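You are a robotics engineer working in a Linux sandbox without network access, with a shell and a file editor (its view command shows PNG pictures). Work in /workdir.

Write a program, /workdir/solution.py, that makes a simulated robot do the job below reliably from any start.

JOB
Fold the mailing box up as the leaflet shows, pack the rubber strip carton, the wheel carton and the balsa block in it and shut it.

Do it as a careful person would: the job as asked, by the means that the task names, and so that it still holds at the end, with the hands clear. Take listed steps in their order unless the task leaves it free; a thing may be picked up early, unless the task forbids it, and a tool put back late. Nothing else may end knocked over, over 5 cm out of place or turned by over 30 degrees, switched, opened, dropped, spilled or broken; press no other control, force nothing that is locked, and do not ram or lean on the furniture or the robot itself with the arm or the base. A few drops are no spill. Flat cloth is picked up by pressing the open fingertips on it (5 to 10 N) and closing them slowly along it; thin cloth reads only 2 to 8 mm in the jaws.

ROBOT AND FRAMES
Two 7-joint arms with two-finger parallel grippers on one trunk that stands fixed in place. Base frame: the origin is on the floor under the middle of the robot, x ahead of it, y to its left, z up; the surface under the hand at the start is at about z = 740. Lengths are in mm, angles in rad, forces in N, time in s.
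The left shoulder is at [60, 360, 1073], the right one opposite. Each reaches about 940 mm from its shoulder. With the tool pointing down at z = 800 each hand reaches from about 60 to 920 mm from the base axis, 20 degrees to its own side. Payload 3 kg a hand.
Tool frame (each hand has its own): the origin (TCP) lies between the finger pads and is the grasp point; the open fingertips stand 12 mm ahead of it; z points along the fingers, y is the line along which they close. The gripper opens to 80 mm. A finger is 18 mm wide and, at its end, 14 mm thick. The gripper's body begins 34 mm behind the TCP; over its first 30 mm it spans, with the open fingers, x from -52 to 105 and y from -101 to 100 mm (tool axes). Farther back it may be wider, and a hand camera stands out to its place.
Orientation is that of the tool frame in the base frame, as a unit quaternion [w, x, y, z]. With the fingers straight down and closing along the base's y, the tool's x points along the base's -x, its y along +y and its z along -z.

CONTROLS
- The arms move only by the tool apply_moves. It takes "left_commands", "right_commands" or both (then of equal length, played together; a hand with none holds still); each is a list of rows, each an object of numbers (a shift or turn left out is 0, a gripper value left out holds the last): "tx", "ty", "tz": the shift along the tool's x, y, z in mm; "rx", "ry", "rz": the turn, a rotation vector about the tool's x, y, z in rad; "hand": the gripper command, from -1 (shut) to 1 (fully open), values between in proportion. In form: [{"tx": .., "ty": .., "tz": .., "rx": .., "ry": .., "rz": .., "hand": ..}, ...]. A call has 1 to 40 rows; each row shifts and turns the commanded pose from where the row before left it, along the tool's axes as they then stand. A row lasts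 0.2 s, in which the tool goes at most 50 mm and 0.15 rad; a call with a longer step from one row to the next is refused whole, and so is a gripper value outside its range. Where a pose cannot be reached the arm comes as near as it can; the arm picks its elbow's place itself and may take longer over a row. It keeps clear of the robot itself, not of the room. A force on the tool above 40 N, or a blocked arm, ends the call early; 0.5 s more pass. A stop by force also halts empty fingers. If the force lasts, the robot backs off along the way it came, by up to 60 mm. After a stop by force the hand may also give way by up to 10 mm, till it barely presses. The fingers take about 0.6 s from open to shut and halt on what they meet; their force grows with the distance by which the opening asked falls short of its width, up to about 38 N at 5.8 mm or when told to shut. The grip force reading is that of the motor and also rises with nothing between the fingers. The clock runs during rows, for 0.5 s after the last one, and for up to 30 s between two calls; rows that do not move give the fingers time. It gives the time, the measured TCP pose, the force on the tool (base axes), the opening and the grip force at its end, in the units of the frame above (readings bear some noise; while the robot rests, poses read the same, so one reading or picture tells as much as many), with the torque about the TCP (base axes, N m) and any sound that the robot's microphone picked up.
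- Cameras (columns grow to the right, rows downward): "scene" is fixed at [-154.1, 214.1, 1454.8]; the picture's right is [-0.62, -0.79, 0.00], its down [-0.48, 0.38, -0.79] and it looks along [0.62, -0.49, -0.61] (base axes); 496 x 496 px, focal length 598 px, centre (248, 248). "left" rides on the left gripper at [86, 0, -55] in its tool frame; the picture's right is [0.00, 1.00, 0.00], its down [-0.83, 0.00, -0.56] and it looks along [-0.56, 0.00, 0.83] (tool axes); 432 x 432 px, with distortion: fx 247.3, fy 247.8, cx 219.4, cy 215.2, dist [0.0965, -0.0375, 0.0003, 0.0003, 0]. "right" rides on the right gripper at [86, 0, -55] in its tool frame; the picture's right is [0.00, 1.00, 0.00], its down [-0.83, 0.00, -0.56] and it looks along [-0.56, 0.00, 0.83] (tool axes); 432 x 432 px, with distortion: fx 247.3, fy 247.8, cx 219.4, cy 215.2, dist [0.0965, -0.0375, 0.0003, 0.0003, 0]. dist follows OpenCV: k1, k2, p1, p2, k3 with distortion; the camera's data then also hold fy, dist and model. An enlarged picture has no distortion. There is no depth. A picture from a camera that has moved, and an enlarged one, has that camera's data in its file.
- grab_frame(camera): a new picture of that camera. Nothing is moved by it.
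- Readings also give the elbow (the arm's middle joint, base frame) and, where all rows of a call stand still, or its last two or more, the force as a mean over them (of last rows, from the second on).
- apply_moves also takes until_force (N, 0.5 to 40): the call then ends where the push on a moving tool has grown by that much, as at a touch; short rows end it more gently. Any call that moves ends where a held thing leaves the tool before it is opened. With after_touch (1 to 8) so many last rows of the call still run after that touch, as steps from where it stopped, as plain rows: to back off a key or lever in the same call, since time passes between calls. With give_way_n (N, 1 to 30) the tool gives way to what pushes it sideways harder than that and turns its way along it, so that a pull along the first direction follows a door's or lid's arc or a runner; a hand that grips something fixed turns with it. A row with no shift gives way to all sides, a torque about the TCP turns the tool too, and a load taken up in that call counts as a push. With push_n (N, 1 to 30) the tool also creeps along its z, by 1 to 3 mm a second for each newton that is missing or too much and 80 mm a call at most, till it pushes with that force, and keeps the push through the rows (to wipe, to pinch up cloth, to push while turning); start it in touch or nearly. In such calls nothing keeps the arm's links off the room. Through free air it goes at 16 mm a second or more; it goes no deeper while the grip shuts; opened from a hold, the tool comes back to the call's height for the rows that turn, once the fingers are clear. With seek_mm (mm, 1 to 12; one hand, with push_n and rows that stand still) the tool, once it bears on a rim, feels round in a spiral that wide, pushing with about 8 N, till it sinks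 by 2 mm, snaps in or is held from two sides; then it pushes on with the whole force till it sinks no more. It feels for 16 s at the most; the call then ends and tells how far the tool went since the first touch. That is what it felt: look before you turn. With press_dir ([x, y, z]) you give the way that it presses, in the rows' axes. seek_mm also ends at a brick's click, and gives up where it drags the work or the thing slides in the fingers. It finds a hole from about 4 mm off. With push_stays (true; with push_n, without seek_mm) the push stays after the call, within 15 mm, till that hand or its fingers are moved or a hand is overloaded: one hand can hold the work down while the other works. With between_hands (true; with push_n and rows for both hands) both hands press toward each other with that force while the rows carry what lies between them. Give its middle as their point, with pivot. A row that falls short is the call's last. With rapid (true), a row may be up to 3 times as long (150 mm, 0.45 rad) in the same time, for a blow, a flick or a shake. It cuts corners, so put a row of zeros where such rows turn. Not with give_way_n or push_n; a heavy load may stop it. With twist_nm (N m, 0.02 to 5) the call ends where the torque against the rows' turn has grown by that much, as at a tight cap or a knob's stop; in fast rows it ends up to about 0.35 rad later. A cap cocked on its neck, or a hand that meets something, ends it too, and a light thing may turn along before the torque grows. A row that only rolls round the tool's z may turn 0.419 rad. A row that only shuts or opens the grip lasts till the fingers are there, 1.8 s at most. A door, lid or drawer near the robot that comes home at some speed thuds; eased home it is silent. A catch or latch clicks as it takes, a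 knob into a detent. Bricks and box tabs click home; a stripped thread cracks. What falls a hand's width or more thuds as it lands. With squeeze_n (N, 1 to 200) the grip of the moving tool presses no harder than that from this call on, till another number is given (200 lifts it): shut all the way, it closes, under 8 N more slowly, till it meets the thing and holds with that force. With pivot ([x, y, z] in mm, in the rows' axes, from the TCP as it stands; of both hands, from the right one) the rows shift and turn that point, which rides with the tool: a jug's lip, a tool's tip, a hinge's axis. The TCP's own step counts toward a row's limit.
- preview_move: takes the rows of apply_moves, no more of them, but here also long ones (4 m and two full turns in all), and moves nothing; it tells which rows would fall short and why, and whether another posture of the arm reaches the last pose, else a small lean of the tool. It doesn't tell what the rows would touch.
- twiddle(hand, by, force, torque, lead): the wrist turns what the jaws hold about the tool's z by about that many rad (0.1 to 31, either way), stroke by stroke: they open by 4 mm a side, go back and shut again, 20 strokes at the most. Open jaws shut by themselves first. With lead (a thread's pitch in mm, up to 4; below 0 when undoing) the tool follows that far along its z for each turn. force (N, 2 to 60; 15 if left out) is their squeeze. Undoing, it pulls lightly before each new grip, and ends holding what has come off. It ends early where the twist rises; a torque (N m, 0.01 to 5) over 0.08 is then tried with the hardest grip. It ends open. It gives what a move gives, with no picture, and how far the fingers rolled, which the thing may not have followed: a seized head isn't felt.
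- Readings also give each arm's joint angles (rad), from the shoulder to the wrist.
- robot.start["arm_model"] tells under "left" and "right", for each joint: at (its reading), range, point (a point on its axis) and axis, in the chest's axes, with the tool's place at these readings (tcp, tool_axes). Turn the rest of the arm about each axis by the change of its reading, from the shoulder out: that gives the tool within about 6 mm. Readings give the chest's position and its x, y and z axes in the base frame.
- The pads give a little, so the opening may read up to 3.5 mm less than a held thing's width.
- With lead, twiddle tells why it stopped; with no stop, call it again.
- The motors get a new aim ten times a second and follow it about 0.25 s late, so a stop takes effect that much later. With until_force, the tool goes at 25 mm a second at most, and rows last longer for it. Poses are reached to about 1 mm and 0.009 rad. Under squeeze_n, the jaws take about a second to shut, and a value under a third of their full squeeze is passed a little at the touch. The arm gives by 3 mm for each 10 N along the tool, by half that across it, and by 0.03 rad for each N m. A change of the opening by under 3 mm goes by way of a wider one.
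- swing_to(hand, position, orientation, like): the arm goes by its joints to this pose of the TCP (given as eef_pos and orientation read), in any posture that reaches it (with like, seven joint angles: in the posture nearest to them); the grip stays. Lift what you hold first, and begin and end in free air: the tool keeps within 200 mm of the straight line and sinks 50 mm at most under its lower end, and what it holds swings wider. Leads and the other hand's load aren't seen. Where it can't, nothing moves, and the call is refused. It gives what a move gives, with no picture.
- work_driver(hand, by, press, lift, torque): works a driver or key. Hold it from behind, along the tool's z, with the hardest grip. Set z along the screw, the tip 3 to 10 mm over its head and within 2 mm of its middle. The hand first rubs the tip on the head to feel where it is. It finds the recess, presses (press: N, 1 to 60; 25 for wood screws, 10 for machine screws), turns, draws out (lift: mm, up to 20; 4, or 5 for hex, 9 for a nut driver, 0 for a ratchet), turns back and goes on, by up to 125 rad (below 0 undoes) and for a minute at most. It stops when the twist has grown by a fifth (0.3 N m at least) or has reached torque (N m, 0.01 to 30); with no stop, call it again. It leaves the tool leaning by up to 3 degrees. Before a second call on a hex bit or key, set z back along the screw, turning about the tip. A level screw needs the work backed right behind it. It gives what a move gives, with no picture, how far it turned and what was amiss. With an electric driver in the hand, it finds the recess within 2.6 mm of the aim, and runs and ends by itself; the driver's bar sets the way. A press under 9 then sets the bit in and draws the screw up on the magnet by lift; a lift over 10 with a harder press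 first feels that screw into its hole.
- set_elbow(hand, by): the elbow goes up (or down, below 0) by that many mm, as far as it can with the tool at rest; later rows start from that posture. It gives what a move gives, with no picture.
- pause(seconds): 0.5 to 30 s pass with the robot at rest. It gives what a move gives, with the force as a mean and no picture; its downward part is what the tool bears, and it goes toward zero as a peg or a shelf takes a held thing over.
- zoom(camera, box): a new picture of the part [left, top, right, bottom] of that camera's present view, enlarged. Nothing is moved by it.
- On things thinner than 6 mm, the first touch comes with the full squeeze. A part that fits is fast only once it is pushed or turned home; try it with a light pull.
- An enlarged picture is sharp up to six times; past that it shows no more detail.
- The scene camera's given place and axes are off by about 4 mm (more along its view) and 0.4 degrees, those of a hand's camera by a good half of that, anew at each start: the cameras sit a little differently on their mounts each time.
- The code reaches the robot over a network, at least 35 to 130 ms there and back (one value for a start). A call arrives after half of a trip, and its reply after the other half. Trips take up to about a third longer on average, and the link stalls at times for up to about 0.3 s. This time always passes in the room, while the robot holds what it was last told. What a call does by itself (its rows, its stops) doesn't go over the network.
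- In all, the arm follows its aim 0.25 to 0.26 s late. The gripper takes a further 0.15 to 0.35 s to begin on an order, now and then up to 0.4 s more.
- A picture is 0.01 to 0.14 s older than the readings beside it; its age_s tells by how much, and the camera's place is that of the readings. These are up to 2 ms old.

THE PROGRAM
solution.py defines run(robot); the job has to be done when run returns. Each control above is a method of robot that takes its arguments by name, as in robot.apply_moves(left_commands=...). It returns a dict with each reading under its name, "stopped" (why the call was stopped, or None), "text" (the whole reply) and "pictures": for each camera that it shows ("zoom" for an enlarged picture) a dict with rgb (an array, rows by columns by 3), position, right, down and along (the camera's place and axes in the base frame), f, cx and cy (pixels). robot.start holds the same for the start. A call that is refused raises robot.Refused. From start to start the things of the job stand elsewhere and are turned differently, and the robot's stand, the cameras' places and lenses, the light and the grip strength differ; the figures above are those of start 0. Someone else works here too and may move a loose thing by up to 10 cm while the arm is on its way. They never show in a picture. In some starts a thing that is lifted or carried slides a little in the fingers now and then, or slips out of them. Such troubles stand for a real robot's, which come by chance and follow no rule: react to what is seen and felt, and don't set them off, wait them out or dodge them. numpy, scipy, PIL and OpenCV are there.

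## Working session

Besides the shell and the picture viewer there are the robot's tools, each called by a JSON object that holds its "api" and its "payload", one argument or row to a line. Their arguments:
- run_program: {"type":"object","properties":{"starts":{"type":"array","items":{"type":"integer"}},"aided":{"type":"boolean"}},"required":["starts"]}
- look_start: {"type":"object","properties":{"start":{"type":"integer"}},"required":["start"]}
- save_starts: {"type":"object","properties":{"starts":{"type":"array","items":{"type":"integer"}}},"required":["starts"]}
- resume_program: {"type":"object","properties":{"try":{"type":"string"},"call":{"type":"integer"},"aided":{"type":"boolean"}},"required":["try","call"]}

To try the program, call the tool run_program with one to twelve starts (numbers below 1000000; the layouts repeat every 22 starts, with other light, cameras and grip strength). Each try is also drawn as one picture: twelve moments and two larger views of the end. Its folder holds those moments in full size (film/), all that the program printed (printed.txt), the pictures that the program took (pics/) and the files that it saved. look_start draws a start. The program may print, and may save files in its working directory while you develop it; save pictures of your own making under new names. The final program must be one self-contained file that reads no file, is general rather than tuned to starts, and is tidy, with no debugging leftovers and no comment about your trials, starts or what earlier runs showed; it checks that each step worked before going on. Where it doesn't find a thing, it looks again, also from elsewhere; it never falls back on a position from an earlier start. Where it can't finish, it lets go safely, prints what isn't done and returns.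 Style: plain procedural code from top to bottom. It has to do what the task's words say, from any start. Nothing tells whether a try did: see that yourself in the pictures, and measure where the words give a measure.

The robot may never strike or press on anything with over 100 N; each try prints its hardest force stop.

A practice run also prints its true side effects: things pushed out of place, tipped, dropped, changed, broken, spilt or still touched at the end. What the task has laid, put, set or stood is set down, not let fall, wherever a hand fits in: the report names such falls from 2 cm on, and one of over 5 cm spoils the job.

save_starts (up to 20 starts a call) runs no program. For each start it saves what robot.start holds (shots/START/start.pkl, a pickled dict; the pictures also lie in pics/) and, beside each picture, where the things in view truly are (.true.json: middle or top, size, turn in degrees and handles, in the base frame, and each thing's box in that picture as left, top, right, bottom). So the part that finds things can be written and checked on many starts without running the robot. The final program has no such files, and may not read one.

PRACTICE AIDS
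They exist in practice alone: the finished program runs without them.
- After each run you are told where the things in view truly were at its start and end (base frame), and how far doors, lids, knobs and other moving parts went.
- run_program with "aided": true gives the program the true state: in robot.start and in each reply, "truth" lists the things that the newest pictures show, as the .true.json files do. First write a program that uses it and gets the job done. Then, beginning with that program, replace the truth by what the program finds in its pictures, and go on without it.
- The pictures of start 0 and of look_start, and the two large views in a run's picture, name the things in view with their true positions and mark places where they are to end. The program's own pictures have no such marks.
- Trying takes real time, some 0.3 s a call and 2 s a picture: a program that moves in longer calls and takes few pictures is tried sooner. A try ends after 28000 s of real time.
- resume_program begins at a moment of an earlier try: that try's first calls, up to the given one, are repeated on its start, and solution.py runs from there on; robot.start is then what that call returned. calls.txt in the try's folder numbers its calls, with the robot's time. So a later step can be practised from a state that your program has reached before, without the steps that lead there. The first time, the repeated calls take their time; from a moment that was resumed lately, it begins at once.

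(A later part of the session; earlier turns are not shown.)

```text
truly, parts that move: mailing box lid turns from 90 (shut) to 0 (open) degrees: 0 at the start, -0.1 to 0 on the way, -0.1 at the end; mailing box back wall turns from 90 (shut) to 0 (open) degrees: -0 at the start, -0 to 0.1 on the way, 0 at the end; mailing box right lid wing turns from 90 (shut) to 0 (open) degrees: 0 at the start, 0 to 0 on the way, 0 at the end; mailing box right back ear turns from 90 (shut) to 0 (open) degrees: 0 at the start, 0 to 0.1 on the way, 0.1 at the end; mailing box left front ear turns from 90 (shut) to 0 (open) degrees: -0 at the start, -0 to -0 on the way, 0 at the end; mailing box lid flap turns from 90 (shut) to 0 (open) degrees: 0 at the start, 0 to 0 on the way, 0 at the end; mailing box left lid wing turns from 90 (shut) to 0 (open) degrees: 0 at the start, 0 to 0 on the way, 0 at the end; mailing box left back ear turns from 90 (shut) to 0 (open) degrees: 0 at the start, 0 to 0 on the way, 0 at the end
[40] fold up the left side: the arms would touch
[40] fold up the left side: the arms would touch
[40] fold up the left side: the arms would touch
[40] fold up the left side: the arms would touch
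[40] fold up the left side: the arms would touch
[40] fold up the left side: the arms would touch
[40] fold up the left side: the arms would touch
[40] withdraw the hands: the arms would touch
[40] Not done: fold up the left side, fold up the right side, fold in the left front ear, fold in the right front ear, fold in the left
t 92.9 LS77

start 13: the program ran to its end; ended at 753 s after 368 calls; force stops 0; side effects: none; picture: runs/058_start13/film.png
truly, at the start (base frame, mm): mailing box middle [544.0, 217.0, 741.0], turned 75.0 degrees; rubber strip carton middle [865.0, 116.0, 754.0], turned 153.0 degrees; mailing box inside top [543.0, 217.0, 743.0], turned 75.0 degrees; wheel carton middle [782.0, 15.0, 753.0], turned 27.0 degrees; balsa block middle [706.0, -98.0, 752.0], turned 28.0 degrees; box leaflet middle [759.0, 470.0, 873.0], turned -50.0 degrees; mailing box right side middle [575.0, 332.0, 741.0], turned to 0.0 degrees (shut 90.0, open 0.0); mailing box right front ear middle [676.0, 305.0, 741.0], turned to -0.0 degrees (shut 90.0, open 0.0); mailing box right back ear middle [477.0, 358.0, 741.0], turned to 0.0 degrees (shut 90.0, open 0.0); mailing box front wall middle [643.0, 191.0, 741.0], turned to -0.0 degrees (shut 90.0, open 0.0); mailing box back wall middle [446.0, 243.0, 741.0], turned to -0.0 degrees (shut 90.0, open 0.0); mailing box wall top middle [668.0, 184.0, 741.0], turned to -0.0 degrees (shut 90.0, open 0.0); mailing box inner wall middle [692.0, 178.0, 741.0], turned to 0.0 degrees (shut 90.0, open 0.0); mailing box right lid wing middle [378.0, 374.0, 741.0], turned to 0.0 degrees (shut 90.0, open 0.0); mailing box lid middle [353.0, 268.0, 741.0], turned to -0.0 degrees (shut 90.0, open 0.0);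 mailing box left side middle [514.0, 102.0, 741.0], turned to 0.0 degrees (shut 90.0, open 0.0)
truly, at the end (base frame, mm): mailing box middle [526.0, 165.0, 742.0], turned 19.0 degrees; rubber strip carton middle [865.0, 116.0, 754.0], turned 153.0 degrees; mailing box inside top [526.0, 166.0, 743.0], turned 19.0 degrees; wheel carton middle [782.0, 15.0, 753.0], turned 27.0 degrees; balsa block middle [706.0, -98.0, 752.0], turned 28.0 degrees; tail fin middle [444.0, 676.0, 770.0], turned -45.0 degrees; wing strut middle [415.0, 698.0, 775.0], turned -45.0 degrees; propeller unit middle [326.0, 609.0, 771.0], turned -45.0 degrees; wing strut middle [390.0, 723.0, 775.0], turned -45.0 degrees; thumb nut middle [391.0, 634.0, 751.0], turned 135.0 degrees; wing pylon middle [351.0, 674.0, 756.0], turned -45.0 degrees; fuselage middle [278.0, 773.0, 797.0], turned -45.0 degrees; mailing box lid flap middle [433.0, 440.0, 741.0], turned to -0.0 degrees (shut 90.0, open 0.0)
truly, parts that move: mailing box right side turns from 90 (shut) to 0 (open) degrees: 0 at the start, 0 to 134.9 on the way, 80.1 at the end; mailing box right front ear turns from 90 (shut) to 0 (open) degrees: -0 at the start, -1.3 to 149.2 on the way, 88.3 at the end; mailing box right back ear turns from 90 (shut) to 0 (open) degrees: 0 at the start, -1.2 to 158.5 on the way, 94 at the end; mailing box front wall turns from 90 (shut) to 0 (open) degrees: -0 at the start, -0 to 90 on the way, 48 at the end; mailing box back wall turns from 90 (shut) to 0 (open) degrees: -0 at the start, -0.3 to 0.4 on the way, -0 at the end; mailing box wall top turns from 90 (shut) to 0 (open) degrees: -0 at the start, -0 to 94.1 on the way, 47.6 at the end; mailing box inner wall turns from 90 (shut) to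 0 (open) degrees: 0 at the start, -1.4 to 111.2 on the way, 58.1 at the end; mailing box right lid wing turns from 90 (shut) to 0 (open) degrees: 0 at the start, 0 to 0.6 on the way, 0.5 at the end
[158] roll in the front wall: no posture of the arms reaches there
[159] roll in the front wall: no posture of the arms reaches there
[162] roll in the front wall: no posture of the arms reaches there
[210] roll in the front wall: the tabs did not click home
[260] roll in the front wall: the front wall slips off the fingers
[311] roll in the front wall: the front wall slips off the fingers
[363] roll in the front wall: the front wall slips off the fingers
[368] Not done: roll in the front wall, pack the rubber strip carton, pack the wheel carton, pack the balsa block, crease the left wing,
t 752.9 LS80 RS80 LF88 RF88 LB93 RB94 FW48 WT48 IW58

start 14: the program ran to its end; ended at 746 s after 329 calls; force stops 0; side effects: none; picture: runs/058_start14/film.png
truly, at the start (base frame, mm): mailing box middle [584.0, 175.0, 741.0], turned 35.0 degrees; rubber strip carton middle [860.0, 87.0, 754.0], turned 169.0 degrees; mailing box inside top [583.0, 176.0, 743.0], turned 35.0 degrees; wheel carton middle [805.0, -58.0, 753.0], turned -33.0 degrees; balsa block middle [741.0, -143.0, 752.0], turned -84.0 degrees; mailing box back wall middle [525.0, 258.0, 741.0], turned to -0.0 degrees (shut 90.0, open 0.0); mailing box lid middle [470.0, 336.0, 741.0], turned to 0.0 degrees (shut 90.0, open 0.0); mailing box right back ear middle [623.0, 326.0, 741.0], turned to 0.0 degrees (shut 90.0, open 0.0); mailing box right lid wing middle [557.0, 402.0, 741.0], turned to 0.0 degrees (shut 90.0, open 0.0); mailing box left back ear middle [429.0, 188.0, 741.0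], turned to 0.0 degrees (shut 90.0, open 0.0); mailing box left lid wing middle [379.0, 276.0, 741.0], turned to 0.0 degrees (shut 90.0, open 0.0); mailing box right side middle [681.0, 243.0, 741.0], turned to 0.0 degrees (shut 90.0, open 0.0); mailing box lid flap middle [416.0, 412.0, 741.0], turned to 0.0 degrees (shut 90.0, open 0.0); mailing box left side middle [487.0, 106.0, 741.0], turned to 0.0 degrees (shut 90.0, open 0.0); box leaflet middle [802.0, 395.0, 873.0], turned -49.0 degrees; mailing box left front ear middle [547.0, 21.0, 741.0], turned to -0.0 degrees (shut 90.0, open 0.0)
truly, at the end (base frame, mm): mailing box middle [515.0, 151.0, 741.0], turned 25.0 degrees; rubber strip carton middle [860.0, 87.0, 754.0], turned 169.0 degrees; mailing box inside top [515.0, 152.0, 743.0], turned 25.0 degrees; wheel carton middle [805.0, -58.0, 753.0], turned -33.0 degrees; balsa block middle [741.0, -143.0, 752.0], turned -84.0 degrees; tail fin middle [444.0, 676.0, 770.0], turned -45.0 degrees; wing strut middle [415.0, 698.0, 775.0], turned -45.0 degrees; propeller unit middle [326.0, 609.0, 771.0], turned -45.0 degrees; wing strut middle [390.0, 723.0, 775.0], turned -45.0 degrees; thumb nut middle [391.0, 634.0, 751.0], turned 135.0 degrees; wing pylon middle [351.0, 674.0, 756.0], turned -45.0 degrees; fuselage middle [278.0, 773.0, 797.0], turned -45.0 degrees; mailing box lid flap middle [391.0, 413.0, 742.0], turned to 0.1 degrees (shut 90.0, open 0.0); mailing box right lid wing middle [528.0, 379.0, 742.0], turned to 0.2 degrees (shut 90.0, open 0.0)
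truly, parts that move: mailing box back wall turns from 90 (shut) to 0 (open) degrees: -0 at the start, -0.3 to 0.3 on the way, 0 at the end; mailing box lid turns from 90 (shut) to 0 (open) degrees: 0 at the start, -0.2 to 0.2 on the way, -0 at the end; mailing box right back ear turns from 90 (shut) to 0 (open) degrees: 0 at the start, 0 to 160.9 on the way, 92.7 at the end; mailing box right lid wing turns from 90 (shut) to 0 (open) degrees: 0 at the start, 0 to 0.2 on the way, 0.2 at the end; mailing box left back ear turns from 90 (shut) to 0 (open) degrees: 0 at the start, 0 to 158.5 on the way, 94.3 at the end; mailing box left lid wing turns from 90 (shut) to 0 (open) degrees: 0 at the start, 0 to 0.1 on the way, 0.1 at the end; mailing box right side turns from 90 (shut) to 0 (open) degrees: 0 at the start, 0 to 129.3 on the way, 90.2 at the end; mailing box lid flap turns from 90 (shut) to 0 (open) degrees: 0 at the start, 0 to 0.2 on the way, 0.1 at the end
[88] fold up the right side: the right side slips off the fingers
[156] fold in the left back ear: no safe way for the arms
[196] fold in the right back ear: the right back ear does not stay up
[264] pack the rubber strip carton: the rubber strip carton is not where it was
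[273] pack the rubber strip carton: the rubber strip carton is not where it was
[285] pack the rubber strip carton: the rubber strip carton is not where it was
[294] pack the rubber strip carton: the rubber strip carton is not where it was
[306] pack the rubber strip carton: the rubber strip carton is not where it was
[315] pack the rubber strip carton: the rubber strip carton is not where it was
[327] pack the rubber strip carton: the rubber strip carton is not where it was
[328] Not done: pack the rubber strip carton, pack the wheel carton, pack the balsa block, crease the left wing, crease the right wing, 
t 745.8 LS89 RS90 LF90 RF90 LB94 RB93 FW89 WT81 IW98

start 15: the program ran to its end; ended at 287 s after 124 calls; force stops 0; side effects: spares pack front is still touched; picture: runs/058_start15/film.png
truly, at the start (base frame, mm): mailing box middle [576.0, 118.0, 741.0], turned 67.0 degrees; rubber strip carton middle [838.0, -14.0, 754.0], turned 171.0 degrees; mailing box inside top [574.0, 118.0, 743.0], turned 67.0 degrees; wheel carton middle [832.0, 123.0, 753.0], turned -59.0 degrees; balsa block middle [661.0, -175.0, 752.0], turned -10.0 degrees; mailing box right back ear middle [530.0, 267.0, 741.0], turned to 0.0 degrees (shut 90.0, open 0.0); mailing box right lid wing middle [434.0, 297.0, 741.0], turned to 0.0 degrees (shut 90.0, open 0.0); mailing box back wall middle [482.0, 158.0, 741.0], turned to -0.0 degrees (shut 90.0, open 0.0); mailing box lid middle [394.0, 196.0, 741.0], turned to 0.0 degrees (shut 90.0, open 0.0); mailing box right side middle [623.0, 227.0, 741.0], turned to 0.0 degrees (shut 90.0, open 0.0); mailing box lid flap middle [309.0, 232.0, 741.0], turned to 0.0 degrees (shut 90.0, open 0.0); mailing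 box left lid wing middle [348.0, 96.0, 741.0], turned to 0.0 degrees (shut 90.0, open 0.0); mailing box left back ear middle [436.0, 48.0, 741.0], turned to 0.0 degrees (shut 90.0, open 0.0); mailing box left front ear middle [625.0, -33.0, 741.0], turned to -0.0 degrees (shut 90.0, open 0.0); mailing box right front ear middle [718.0, 186.0, 741.0], turned to -0.0 degrees (shut 90.0, open 0.0); mailing box left side middle [529.0, 8.0, 741.0], turned to 0.0 degrees (shut 90.0, open 0.0)
truly, at the end (base frame, mm): mailing box middle [576.0, 119.0, 741.0], turned 69.0 degrees; rubber strip carton middle [838.0, -14.0, 754.0], turned 171.0 degrees; mailing box inside top [574.0, 119.0, 743.0], turned 69.0 degrees; wheel carton middle [832.0, 123.0, 753.0], turned -59.0 degrees; balsa block middle [661.0, -175.0, 752.0], turned -10.0 degrees; mailing box front wall middle [671.0, 83.0, 741.0], turned to -0.0 degrees (shut 90.0, open 0.0); mailing box wall top middle [695.0, 74.0, 741.0], turned to 0.2 degrees (shut 90.0, open 0.0); mailing box left back ear middle [478.0, 69.0, 771.0], turned to 94.1 degrees (shut 90.0, open 0.0); mailing box inner wall middle [719.0, 65.0, 742.0], turned to -0.0 degrees (shut 90.0, open 0.0); mailing box right front ear middle [673.0, 162.0, 771.0], turned to 88.2 degrees (shut 90.0, open 0.0); mailing box left front ear middle [621.0, 19.0, 772.0], turned to 86.5 degrees (shut 90.0, open 0.0); mailing box back wall middle [480.0, 154.0, 742.0], turned to -0.0 degrees (shut 90.0, open 0.0); mailing box left side middle [539.0, 21.0, 763.0], turned to 70.2 degrees (shut 90.0, open 0.0); mailing box left lid wing middle [349.0, 87.0, 742.0], turned to 0.2 degrees (shut 90.0, open 0.0); mailing box lid middle [390.0, 188.0, 741.0],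 turned to -0.0 degrees (shut 90.0, open 0.0); mailing box right side middle [611.0, 214.0, 763.0], turned to 75.3 degrees (shut 90.0, open 0.0)
truly, parts that move: mailing box right back ear turns from 90 (shut) to 0 (open) degrees: 0 at the start, -0.1 to 0.1 on the way, -0.1 at the end; mailing box right lid wing turns from 90 (shut) to 0 (open) degrees: 0 at the start, 0 to 0.2 on the way, 0.2 at the end; mailing box back wall turns from 90 (shut) to 0 (open) degrees: -0 at the start, -0.1 to 0.1 on the way, -0 at the end; mailing box lid turns from 90 (shut) to 0 (open) degrees: 0 at the start, -0.1 to 0.1 on the way, -0 at the end; mailing box right side turns from 90 (shut) to 0 (open) degrees: 0 at the start, 0 to 134.1 on the way, 75.3 at the end; mailing box lid flap turns from 90 (shut) to 0 (open) degrees: 0 at the start, 0 to 0.1 on the way, 0.1 at the end; mailing box left lid wing turns from 90 (shut) to 0 (open) degrees: 0 at the start, 0 to 0.2 on the way, 0.2 at the end; mailing box left back ear turns from 90 (shut) to 0 (open) degrees: 0 at the start, 0 to 160.2 on the way, 94.1 at the end
[108] fold in the left back ear: no safe way for the arms
[123] fold in the left back ear: the arms would touch
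[123] fold in the left back ear: the arms would touch
[123] fold in the left back ear: the arms would touch
[123] fold in the left back ear: the arms would touch
[123] fold in the left back ear: the arms would touch
[123] fold in the left back ear: the arms would touch
[123] withdraw the hands: the arms would touch
[123] Not done: fold in the left back ear, fold in the right back ear, roll in the front wall, pack the rubber strip carton, pack the wh
t 286.9 LS70 RS75 LF86 RF88 LB94

start 16: the program ran to its end; ended at 947 s after 482 calls; force stops 1, the hardest at 47 N; side effects: none; picture: runs/058_start16/film.png
truly, at the start (base frame, mm): mailing box middle [522.0, 160.0, 741.0], turned 37.0 degrees; rubber strip carton middle [836.0, 184.0, 754.0], turned -172.0 degrees; mailing box inside top [521.0, 162.0, 743.0], turned 37.0 degrees; wheel carton middle [767.0, 80.0, 753.0], turned -11.0 degrees; balsa block middle [729.0, -65.0, 752.0], turned -156.0 degrees; mailing box left front ear middle [491.0, 5.0, 741.0], turned to -0.0 degrees (shut 90.0, open 0.0); mailing box inner wall middle [615.0, 39.0, 741.0], turned to 0.0 degrees (shut 90.0, open 0.0); mailing box wall top middle [599.0, 59.0, 741.0], turned to -0.0 degrees (shut 90.0, open 0.0); mailing box right back ear middle [555.0, 313.0, 741.0], turned to 0.0 degrees (shut 90.0, open 0.0); mailing box front wall middle [584.0, 79.0, 741.0], turned to -0.0 degrees (shut 90.0, open 0.0); mailing box right lid wing middle [486.0, 386.0, 741.0], turned to 0.0 degrees (shut 90.0, open 0.0); mailing box back wall middle [460.0, 241.0, 741.0], turned to -0.0 degrees (shut 90.0, open 0.0); mailing box lid middle [401.0, 318.0, 741.0], turned to 0.0 degrees (shut 90.0, open 0.0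); mailing box right side middle [617.0, 233.0, 741.0], turned to 0.0 degrees (shut 90.0, open 0.0); box leaflet middle [738.0, 488.0, 873.0], turned -27.0 degrees; mailing box left side middle [427.0, 88.0, 741.0], turned to 0.0 degrees (shut 90.0, open 0.0)
truly, at the end (base frame, mm): mailing box middle [509.0, 166.0, 742.0], turned 39.0 degrees; rubber strip carton middle [836.0, 184.0, 754.0], turned -172.0 degrees; mailing box inside top [508.0, 168.0, 743.0], turned 39.0 degrees; wheel carton middle [767.0, 80.0, 753.0], turned -11.0 degrees; balsa block middle [729.0, -65.0, 752.0], turned -156.0 degrees; tail fin middle [444.0, 676.0, 770.0], turned -45.0 degrees; wing strut middle [415.0, 698.0, 775.0], turned -45.0 degrees; propeller unit middle [326.0, 609.0, 771.0], turned -45.0 degrees; wing strut middle [390.0, 723.0, 775.0], turned -45.0 degrees; thumb nut middle [391.0, 634.0, 751.0], turned 135.0 degrees; wing pylon middle [351.0, 674.0, 756.0], turned -45.0 degrees; fuselage middle [278.0, 773.0, 797.0], turned -45.0 degrees; mailing box right lid wing middle [469.0, 391.0, 742.0], turned to 0.3 degrees (shut 90.0, open 0.0); box leaflet middle [738.0, 488.0, 873.0], turned -27.0 degrees; mailing box lid flap middle [328.0, 393.0, 741.0], turned to -0.0 degrees (shut 90.0, open 0.0)
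truly, parts that move: mailing box left front ear turns from 90 (shut) to 0 (open) degrees: -0 at the start, -0 to 152 on the way, 89.9 at the end; mailing box inner wall turns from 90 (shut) to 0 (open) degrees: 0 at the start, -1.4 to 28.1 on the way, 13.2 at the end; mailing box wall top turns from 90 (shut) to 0 (open) degrees: -0 at the start, -0 to 100.1 on the way, 55.8 at the end; mailing box right back ear turns from 90 (shut) to 0 (open) degrees: 0 at the start, -0.6 to 156.7 on the way, 92 at the end; mailing box front wall turns from 90 (shut) to 0 (open) degrees: -0 at the start, -0.4 to 75.2 on the way, 10.8 at the end; mailing box right lid wing turns from 90 (shut) to 0 (open) degrees: 0 at the start, 0 to 0.3 on the way, 0.3 at the end; mailing box back wall turns from 90 (shut) to 0 (open) degrees: -0 at the start, -0.1 to 0.2 on the way, -0 at the end; mailing box lid turns from 90 (shut) to 0 (open) degrees: 0 at the start, -0.2 to 0.1 on the way, 0 at the end
[164] roll in the front wall: the right hand did not get through: stopped in row 6 (right hand): the force on the tool passed its limit 
[215] roll in the front wall: the front wall slips off the fingers
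[268] roll in the front wall: the front wall slips off the fingers
[319] roll in the front wall: the front wall slips off the fingers
[372] roll in the front wall: the front wall slips off the fingers
[423] roll in the front wall: the front wall slips off the fingers
[476] roll in the front wall: the front wall slips off the fingers
[482] Not done: roll in the front wall, pack the rubber strip carton, pack the wheel carton, pack the balsa block, crease the left wing,
t 947.1 LS78 RS80 LF90 RF85 LB94 RB92 FW11 WT56 IW13

start 17: the program ran to its end; ended at 194 s after 96 calls; force stops 0; side effects: none; picture: runs/058_start17/film.png
truly, at the start (base frame, mm): mailing box middle [615.0, 152.0, 741.0], turned 84.0 degrees; rubber strip carton middle [898.0, 109.0, 754.0], turned 123.0 degrees; mailing box inside top [613.0, 152.0, 743.0], turned 84.0 degrees; wheel carton middle [690.0, -63.0, 753.0], turned -153.0 degrees; balsa block middle [818.0, -98.0, 752.0], turned -44.0 degrees; mailing box back wall middle [514.0, 163.0, 741.0], turned to -0.0 degrees (shut 90.0, open 0.0); mailing box right back ear middle [528.0, 281.0, 741.0], turned to 0.0 degrees (shut 90.0, open 0.0); mailing box lid middle [418.0, 174.0, 741.0], turned to 0.0 degrees (shut 90.0, open 0.0); mailing box right lid wing middle [427.0, 283.0, 741.0], turned to 0.0 degrees (shut 90.0, open 0.0); mailing box left side middle [602.0, 34.0, 741.0], turned to 0.0 degrees (shut 90.0, open 0.0); mailing box left back ear middle [501.0, 45.0, 741.0], turned to 0.0 degrees (shut 90.0, open 0.0); mailing box right side middle [628.0, 271.0, 741.0], turned to 0.0 degrees (shut 90.0, open 0.0); mailing box left lid wing middle [403.0, 66.0, 741.0], turned to 0.0 degrees (shut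 90.0, open 0.0); mailing box left front ear middle [705.0, 22.0, 741.0], turned to -0.0 degrees (shut 90.0, open 0.0); mailing box front wall middle [716.0, 141.0, 741.0], turned to -0.0 degrees (shut 90.0, open 0.0); mailing box right front ear middle [732.0, 259.0, 741.0], turned to -0.0 degrees (shut 90.0, open 0.0)
truly, at the end (base frame, mm): mailing box middle [615.0, 152.0, 741.0], turned 84.0 degrees; rubber strip carton middle [898.0, 109.0, 754.0], turned 123.0 degrees; mailing box inside top [613.0, 152.0, 743.0], turned 84.0 degrees; wheel carton middle [690.0, -63.0, 753.0], turned -153.0 degrees; balsa block middle [818.0, -98.0, 752.0], turned -44.0 degrees; wing strut middle [415.0, 627.0, 775.0], turned -45.0 degrees; tail fin middle [444.0, 605.0, 770.0], turned -45.0 degrees; wing strut middle [390.0, 653.0, 775.0], turned -45.0 degrees; thumb nut middle [391.0, 564.0, 751.0], turned 135.0 degrees; propeller unit middle [326.0, 538.0, 771.0], turned -45.0 degrees; wing pylon middle [351.0, 603.0, 756.0], turned -45.0 degrees; fuselage middle [278.0, 703.0, 797.0], turned -45.0 degrees
truly, parts that move: mailing box back wall turns from 90 (shut) to 0 (open) degrees: -0 at the start, -0 to -0 on the way, -0 at the end; mailing box right back ear turns from 90 (shut) to 0 (open) degrees: 0 at the start, 0 to 0 on the way, 0 at the end; mailing box lid turns from 90 (shut) to 0 (open) degrees: 0 at the start, 0 to 0 on the way, 0 at the end; mailing box right lid wing turns from 90 (shut) to 0 (open) degrees: 0 at the start, 0 to 0 on the way, 0 at the end; mailing box left side turns from 90 (shut) to 0 (open) degrees: 0 at the start, 0 to 0 on the way, 0 at the end; mailing box left back ear turns from 90 (shut) to 0 (open) degrees: 0 at the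 start, 0 to 0 on the way, 0 at the end; mailing box right side turns from 90 (shut) to 0 (open) degrees: 0 at the start, 0 to 0 on the way, 0 at the end; mailing box left lid wing turns from 90 (shut) to 0 (open) degrees: 0 at the start, 0 to 0 on the way, 0 at the end
[16] find the box and the things: no posture of the arms reaches there
[29] find the box and the things: no posture of the arms reaches there
[42] find the box and the things: no posture of the arms reaches there
[55] find the box and the things: no posture of the arms reaches there
[68] find the box and the things: no posture of the arms reaches there
[81] find the box and the things: no posture of the arms reaches there
[94] find the box and the things: no posture of the arms reaches there
[96] Not done: the whole job
t 194.3

start 18: the program ran to its end; ended at 1008 s after 538 calls; force stops 0; side effects: none; picture: runs/058_start18/film.png
truly, at the start (base frame, mm): mailing box middle [481.0, -321.0, 741.0], turned -12.0 degrees; rubber strip carton middle [644.0, -500.0, 754.0], turned 96.0 degrees; mailing box inside top [481.0, -319.0, 743.0], turned -12.0 degrees; wheel carton middle [350.0, -562.0, 753.0], turned -170.0 degrees; balsa block middle [571.0, -578.0, 752.0], turned 75.0 degrees; mailing box lid flap middle [543.0, -37.0, 741.0], turned to 0.0 degrees (shut 90.0, open 0.0); mailing box left lid wing middle [418.0, -101.0, 741.0], turned to 0.0 degrees (shut 90.0, open 0.0); mailing box lid middle [524.0, -127.0, 741.0], turned to 0.0 degrees (shut 90.0, open 0.0); mailing box inner wall middle [448.0, -471.0, 741.0], turned to 0.0 degrees (shut 90.0, open 0.0); mailing box wall top middle [454.0, -446.0, 741.0], turned to -0.0 degrees (shut 90.0, open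 0.0); mailing box front wall middle [459.0, -421.0, 741.0], turned to -0.0 degrees (shut 90.0, open 0.0); mailing box back wall middle [503.0, -222.0, 741.0], turned to -0.0 degrees (shut 90.0, open 0.0); mailing box left back ear middle [387.0, -197.0, 741.0], turned to 0.0 degrees (shut 90.0, open 0.0); mailing box right lid wing middle [631.0, -148.0, 741.0], turned to 0.0 degrees (shut 90.0, open 0.0); mailing box left front ear middle [343.0, -397.0, 741.0], turned to -0.0 degrees (shut 90.0, open 0.0); mailing box right front ear middle [575.0, -448.0, 741.0], turned to -0.0 degrees (shut 90.0, open 0.0)
truly, at the end (base frame, mm): mailing box middle [509.0, -252.0, 742.0], turned 11.0 degrees; rubber strip carton middle [644.0, -500.0, 754.0], turned 96.0 degrees; mailing box inside top [509.0, -250.0, 743.0], turned 11.0 degrees; wheel carton middle [350.0, -562.0, 753.0], turned -170.0 degrees; balsa block middle [571.0, -578.0, 752.0], turned 75.0 degrees; polishing cloth middle [443.0, -761.0, 754.0], its own corners [[332.0, -688.0, 755.0], [358.0, -775.0, 741.0], [558.0, -782.0, 741.0], [502.0, -673.0, 741.0]], 38% lying open; mailing box wall top middle [530.0, -357.0, 780.0], turned to 52.3 degrees (shut 90.0, open 0.0); mailing box inner wall middle [526.0, -337.0, 792.0], turned to 53.3 degrees (shut 90.0, open 0.0); mailing box left front ear middle [452.0, -341.0, 769.0], turned to 88.8 degrees (shut 90.0, open 0.0)
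truly, parts that move: mailing box lid flap turns from 90 (shut) to 0 (open) degrees: 0 at the start, 0 to 0 on the way, 0 at the end; mailing box left lid wing turns from 90 (shut) to 0 (open) degrees: 0 at the start, 0 to 0.8 on the way, 0.5 at the end; mailing box lid turns from 90 (shut) to 0 (open) degrees: 0 at the start, -0.2 to 0.1 on the way, 0 at the end; mailing box inner wall turns from 90 (shut) to 0 (open) degrees: 0 at the start, -1.6 to 109.1 on the way, 53.3 at the end; mailing box wall top turns from 90 (shut) to 0 (open) degrees: -0 at the start, -0 to 97.5 on the way, 52.3 at the end; mailing box front wall turns from 90 (shut) to 0 (open) degrees: -0 at the start, -0 to 90.6 on the way, 50.4 at the end; mailing box back wall turns from 90 (shut) to 0 (open) degrees: -0 at the start, -0.1 to 0.5 on the way, -0 at the end; mailing box left back ear turns from 90 (shut) to 0 (open) degrees: 0 at the start, 0 to 159.1 on the way, 93 at the end
[213] roll in the front wall: the tabs did not click home
[262] roll in the front wall: the front wall slips off the fingers
[316] roll in the front wall: the front wall slips off the fingers
[372] roll in the front wall: the front wall slips off the fingers
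[426] roll in the front wall: the front wall slips off the fingers
[479] roll in the front wall: the front wall slips off the fingers
[533] roll in the front wall: the front wall slips off the fingers
[538] Not done: roll in the front wall, pack the rubber strip carton, pack the wheel carton, pack the balsa block, crease the left wing,
t 1008.3 LS79 RS79 LF89 RF88 LB93 RB93 FW50 WT52 IW53

start 19: the program ran to its end; ended at 410 s after 160 calls; force stops 0; side effects: none; picture: runs/058_start19/film.png
truly, at the start (base frame, mm): mailing box middle [595.0, 86.0, 741.0], turned 78.0 degrees; rubber strip carton middle [860.0, 123.0, 754.0], turned 51.0 degrees; mailing box inside top [594.0, 86.0, 743.0], turned 78.0 degrees; wheel carton middle [892.0, -113.0, 753.0], turned -139.0 degrees; balsa block middle [807.0, -181.0, 752.0], turned 24.0 degrees; mailing box right side middle [621.0, 203.0, 741.0], turned to 0.0 degrees (shut 90.0, open 0.0); mailing box right back ear middle [522.0, 224.0, 741.0], turned to 0.0 degrees (shut 90.0, open 0.0); mailing box back wall middle [496.0, 108.0, 741.0], turned to -0.0 degrees (shut 90.0, open 0.0); mailing box right front ear middle [722.0, 180.0, 741.0], turned to -0.0 degrees (shut 90.0, open 0.0); mailing box left side middle [570.0, -30.0, 741.0], turned to 0.0 degrees (shut 90.0, open 0.0); mailing box front wall middle [695.0, 65.0, 741.0], turned to -0.0 degrees (shut 90.0, open 0.0); mailing box right lid wing middle [422.0, 235.0, 741.0], turned to 0.0 degrees (shut 90.0, open 0.0); mailing box left back ear middle [471.0, -9.0, 741.0], turned to 0.0 degrees (shut 90.0, open 0.0); mailing box left front ear middle [672.0, -52.0, 741.0], turned to -0.0 degrees (shut 90.0, open 0.0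); mailing box wall top middle [720.0, 59.0, 741.0], turned to -0.0 degrees (shut 90.0, open 0.0); mailing box lid middle [402.0, 128.0, 741.0], turned to -0.0 degrees (shut 90.0, open 0.0)
truly, at the end (base frame, mm): mailing box middle [597.0, 84.0, 742.0], turned 80.0 degrees; rubber strip carton middle [860.0, 123.0, 754.0], turned 51.0 degrees; mailing box inside top [595.0, 84.0, 743.0], turned 80.0 degrees; wheel carton middle [892.0, -113.0, 753.0], turned -139.0 degrees; balsa block middle [807.0, -181.0, 752.0], turned 24.0 degrees; wing strut middle [450.0, 592.0, 775.0], turned -45.0 degrees; wing strut middle [425.0, 617.0, 775.0], turned -45.0 degrees; tail fin middle [480.0, 570.0, 770.0], turned -45.0 degrees; fuselage middle [314.0, 667.0, 797.0], turned -45.0 degrees; wing pylon middle [387.0, 568.0, 756.0], turned -45.0 degrees; propeller unit middle [361.0, 503.0, 771.0], turned -45.0 degrees; thumb nut middle [426.0, 528.0, 751.0], turned 135.0 degrees
truly, parts that move: mailing box right side turns from 90 (shut) to 0 (open) degrees: 0 at the start, 0 to 134 on the way, 73.4 at the end; mailing box right back ear turns from 90 (shut) to 0 (open) degrees: 0 at the start, -0.1 to 159.3 on the way, 94.7 at the end; mailing box back wall turns from 90 (shut) to 0 (open) degrees: -0 at the start, -0.4 to 0.1 on the way, 0 at the end; mailing box right front ear turns from 90 (shut) to 0 (open) degrees: -0 at the start, -0 to 148.3 on the way, 88.3 at the end; mailing box left side turns from 90 (shut) to 0 (open) degrees: 0 at the start, 0 to 134.2 on the way, 73.7 at the end; mailing box front wall turns from 90 (shut) to 0 (open) degrees: -0 at the start, -0.1 to 0.3 on the way, -0 at the end; mailing box right lid wing turns from 90 (shut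) to 0 (open) degrees: 0 at the start, 0 to 0.1 on the way, 0.1 at the end; mailing box left back ear turns from 90 (shut) to 0 (open) degrees: 0 at the start, -0.2 to 158.7 on the way, 94.4 at the end
[143] roll in the front wall: no posture of the arms reaches there
[144] roll in the front wall: no posture of the arms reaches there
[147] roll in the front wall: no posture of the arms reaches there
[150] roll in the front wall: no posture of the arms reaches there
[153] roll in the front wall: no posture of the arms reaches there
[156] roll in the front wall: no posture of the arms reaches there
[159] roll in the front wall: no posture of the arms reaches there
[160] Not done: roll in the front wall, pack the rubber strip carton, pack the wheel carton, pack the balsa block, crease the left wing,
t 410.4 LS74 RS73 LF86 RF88 LB94 RB95

start 20: the program ran to its end; ended at 1101 s after 558 calls; force stops 1, the hardest at 40 N; side effects: none; picture: runs/058_start20/film.png
truly, at the start (base frame, mm): mailing box middle [564.0, -282.0, 741.0], turned 1.0 degrees; rubber strip carton middle [636.0, -536.0, 754.0], turned -111.0 degrees; mailing box inside top [564.0, -280.0, 743.0], turned 1.0 degrees; wheel carton middle [543.0, -567.0, 753.0], turned 154.0 degrees; balsa block middle [398.0, -425.0, 752.0], turned 125.0 degrees; mailing box left lid wing middle [451.0, -82.0, 741.0], turned to 0.0 degrees (shut 90.0, open 0.0); mailing box lid middle [560.0, -83.0, 741.0], turned to 0.0 degrees (shut 90.0, open 0.0); mailing box lid flap middle [559.0, 9.0, 741.0], turned to 0.0 degrees (shut 90.0, open 0.0); mailing box left back ear middle [443.0, -182.0, 741.0], turned to 0.0 degrees (shut 90.0, open 0.0); mailing box back wall middle [562.0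, -180.0, 741.0], turned to -0.0 degrees (shut 90.0, open 0.0); mailing box left front ear middle [446.0, -388.0, 741.0], turned to -0.0 degrees (shut 90.0, open 0.0); mailing box inner wall middle [566.0, -435.0, 741.0], turned to 0.0 degrees (shut 90.0, open 0.0); mailing box right lid wing middle [669.0, -79.0, 741.0], turned to 0.0 degrees (shut 90.0, open 0.0); mailing box wall top middle [566.0, -409.0, 741.0], turned to -0.0 degrees (shut 90.0, open 0.0); polishing cloth middle [443.0, -761.0, 754.0], its own corners [[332.0, -688.0, 755.0], [358.0, -775.0, 741.0], [558.0, -782.0, 741.0], [502.0, -673.0, 741.0]], 38% lying open; mailing box front wall middle [565.0, -383.0, 741.0], turned to -0.0 degrees (shut 90.0, open 0.0)
truly, at the end (base frame, mm): mailing box middle [465.0, -192.0, 742.0], turned 32.0 degrees; rubber strip carton middle [636.0, -536.0, 754.0], turned -111.0 degrees; mailing box inside top [464.0, -191.0, 743.0], turned 32.0 degrees; wheel carton middle [543.0, -567.0, 753.0], turned 154.0 degrees; balsa block middle [398.0, -425.0, 752.0], turned 125.0 degrees; polishing cloth middle [443.0, -761.0, 754.0], its own corners [[332.0, -688.0, 755.0], [358.0, -775.0, 741.0], [558.0, -782.0, 741.0], [502.0, -673.0, 741.0]], 38% lying open
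truly, parts that move: mailing box left lid wing turns from 90 (shut) to 0 (open) degrees: 0 at the start, 0 to 0.3 on the way, 0.2 at the end; mailing box lid turns from 90 (shut) to 0 (open) degrees: 0 at the start, -0.3 to 0.1 on the way, 0 at the end; mailing box lid flap turns from 90 (shut) to 0 (open) degrees: 0 at the start, 0 to 0 on the way, 0 at the end; mailing box left back ear turns from 90 (shut) to 0 (open) degrees: 0 at the start, -2 to 158.9 on the way, 93.6 at the end; mailing box back wall turns from 90 (shut) to 0 (open) degrees: -0 at the start, -0.1 to 0.3 on the way, -0.1 at the end; mailing box left front ear turns from 90 (shut) to 0 (open) degrees: -0 at the start, -2 to 146.8 on the way, 87.4 at the end; mailing box inner wall turns from 90 (shut) to 0 (open) degrees: 0 at the start, -1.5 to 109.6 on the way, 54.4 at the end; mailing box right lid wing turns from 90 (shut) to 0 (open) degrees: 0 at the start, 0 to 0.3 on the way, 0.2 at the end
[32] fold up the left side: the left hand did not get through: stopped in row 2 (right hand): the force on the tool passed its limit at
[64] fold up the left side: the left side does not stay up
[240] roll in the front wall: the tabs did not click home
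[290] roll in the front wall: the front wall slips off the fingers
[343] roll in the front wall: the front wall slips off the fingers
[395] roll in the front wall: the front wall slips off the fingers
[448] roll in the front wall: the front wall slips off the fingers
[499] roll in the front wall: the front wall slips off the fingers
[552] roll in the front wall: the front wall slips off the fingers
[558] Not done: roll in the front wall, pack the rubber strip carton, pack the wheel carton, pack the balsa block, crease the left wing,
t 1101.1 LS81 RS80 LF87 RF88 LB94 RB94 FW50 WT53 IW54

start 21: the program ran to its end; ended at 1032 s after 515 calls; force stops 1, the hardest at 46 N; side effects: none; picture: runs/058_start21/film.png
truly, at the start (base frame, mm): mailing box middle [531.0, 131.0, 741.0], turned 30.0 degrees; rubber strip carton middle [876.0, 113.0, 754.0], turned -149.0 degrees; mailing box inside top [530.0, 132.0, 743.0], turned 30.0 degrees; wheel carton middle [803.0, -33.0, 753.0], turned 125.0 degrees; balsa block middle [746.0, -63.0, 752.0], turned 138.0 degrees; mailing box back wall middle [480.0, 219.0, 741.0], turned to -0.0 degrees (shut 90.0, open 0.0); mailing box right back ear middle [584.0, 278.0, 741.0], turned to 0.0 degrees (shut 90.0, open 0.0); mailing box right side middle [634.0, 190.0, 741.0], turned to 0.0 degrees (shut 90.0, open 0.0); mailing box lid middle [432.0, 303.0, 741.0], turned to 0.0 degrees (shut 90.0, open 0.0); mailing box right lid wing middle [525.0, 360.0, 741.0], turned to 0.0 degrees (shut 90.0, open 0.0); mailing box left back ear middle [378.0, 159.0, 741.0], turned to 0.0 degrees (shut 90.0, open 0.0); mailing box left side middle [428.0, 71.0, 741.0], turned to 0.0 degrees (shut 90.0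, open 0.0); mailing box front wall middle [582.0, 43.0, 741.0], turned to -0.0 degrees (shut 90.0, open 0.0); mailing box right front ear middle [686.0, 100.0, 741.0], turned to -0.0 degrees (shut 90.0, open 0.0); box leaflet middle [749.0, 411.0, 873.0], turned -62.0 degrees; mailing box left lid wing middle [336.0, 251.0, 741.0], turned to 0.0 degrees (shut 90.0, open 0.0)
truly, at the end (base frame, mm): mailing box middle [522.0, 133.0, 742.0], turned 33.0 degrees; rubber strip carton middle [876.0, 113.0, 754.0], turned -149.0 degrees; mailing box inside top [521.0, 134.0, 743.0], turned 33.0 degrees; wheel carton middle [803.0, -33.0, 753.0], turned 125.0 degrees; balsa block middle [746.0, -63.0, 752.0], turned 138.0 degrees; wing strut middle [415.0, 627.0, 775.0], turned -45.0 degrees; tail fin middle [444.0, 605.0, 770.0], turned -45.0 degrees; thumb nut middle [391.0, 564.0, 751.0], turned 135.0 degrees; propeller unit middle [326.0, 538.0, 771.0], turned -45.0 degrees; wing pylon middle [351.0, 603.0, 756.0], turned -45.0 degrees; fuselage middle [278.0, 703.0, 797.0], turned -45.0 degrees; mailing box lid flap middle [363.0, 375.0, 741.0], turned to 0.0 degrees (shut 90.0, open 0.0)
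truly, parts that move: mailing box back wall turns from 90 (shut) to 0 (open) degrees: -0 at the start, -0.1 to 0.3 on the way, -0 at the end; mailing box right back ear turns from 90 (shut) to 0 (open) degrees: 0 at the start, -0.1 to 154.8 on the way, 91.8 at the end; mailing box right side turns from 90 (shut) to 0 (open) degrees: 0 at the start, 0 to 134.1 on the way, 79.8 at the end; mailing box lid turns from 90 (shut) to 0 (open) degrees: 0 at the start, -0.2 to 0.1 on the way, 0 at the end; mailing box right lid wing turns from 90 (shut) to 0 (open) degrees: 0 at the start, 0 to 0.2 on the way, 0.2 at the end; mailing box left back ear turns from 90 (shut) to 0 (open) degrees: 0 at the start, 0 to 160.8 on the way, 95.2 at the end; mailing box left side turns from 90 (shut) to 0 (open) degrees: 0 at the start, 0 to 130.9 on the way, 77.6 at the end; mailing box front wall turns from 90 (shut) to 0 (open) degrees: -0 at the start, -0.4 to 89 on the way, 15.5 at the end
[80] fold up the right side: the right side does not stay up
[205] roll in the front wall: the right hand did not get through: stopped in row 6 (right hand): the force on the tool passed its limit 
[256] roll in the front wall: the front wall slips off the fingers
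[308] roll in the front wall: the front wall slips off the fingers
[356] roll in the front wall: the front wall slips off the fingers
[410] roll in the front wall: the front wall slips off the fingers
[457] roll in the front wall: the front wall slips off the fingers
[509] roll in the front wall: the front wall slips off the fingers
[515] Not done: roll in the front wall, pack the rubber strip carton, pack the wheel carton, pack the balsa block, crease the left wing,
t 1032.3 LS78 RS80 LF89 RF87 LB95 RB92 FW16 WT63
```

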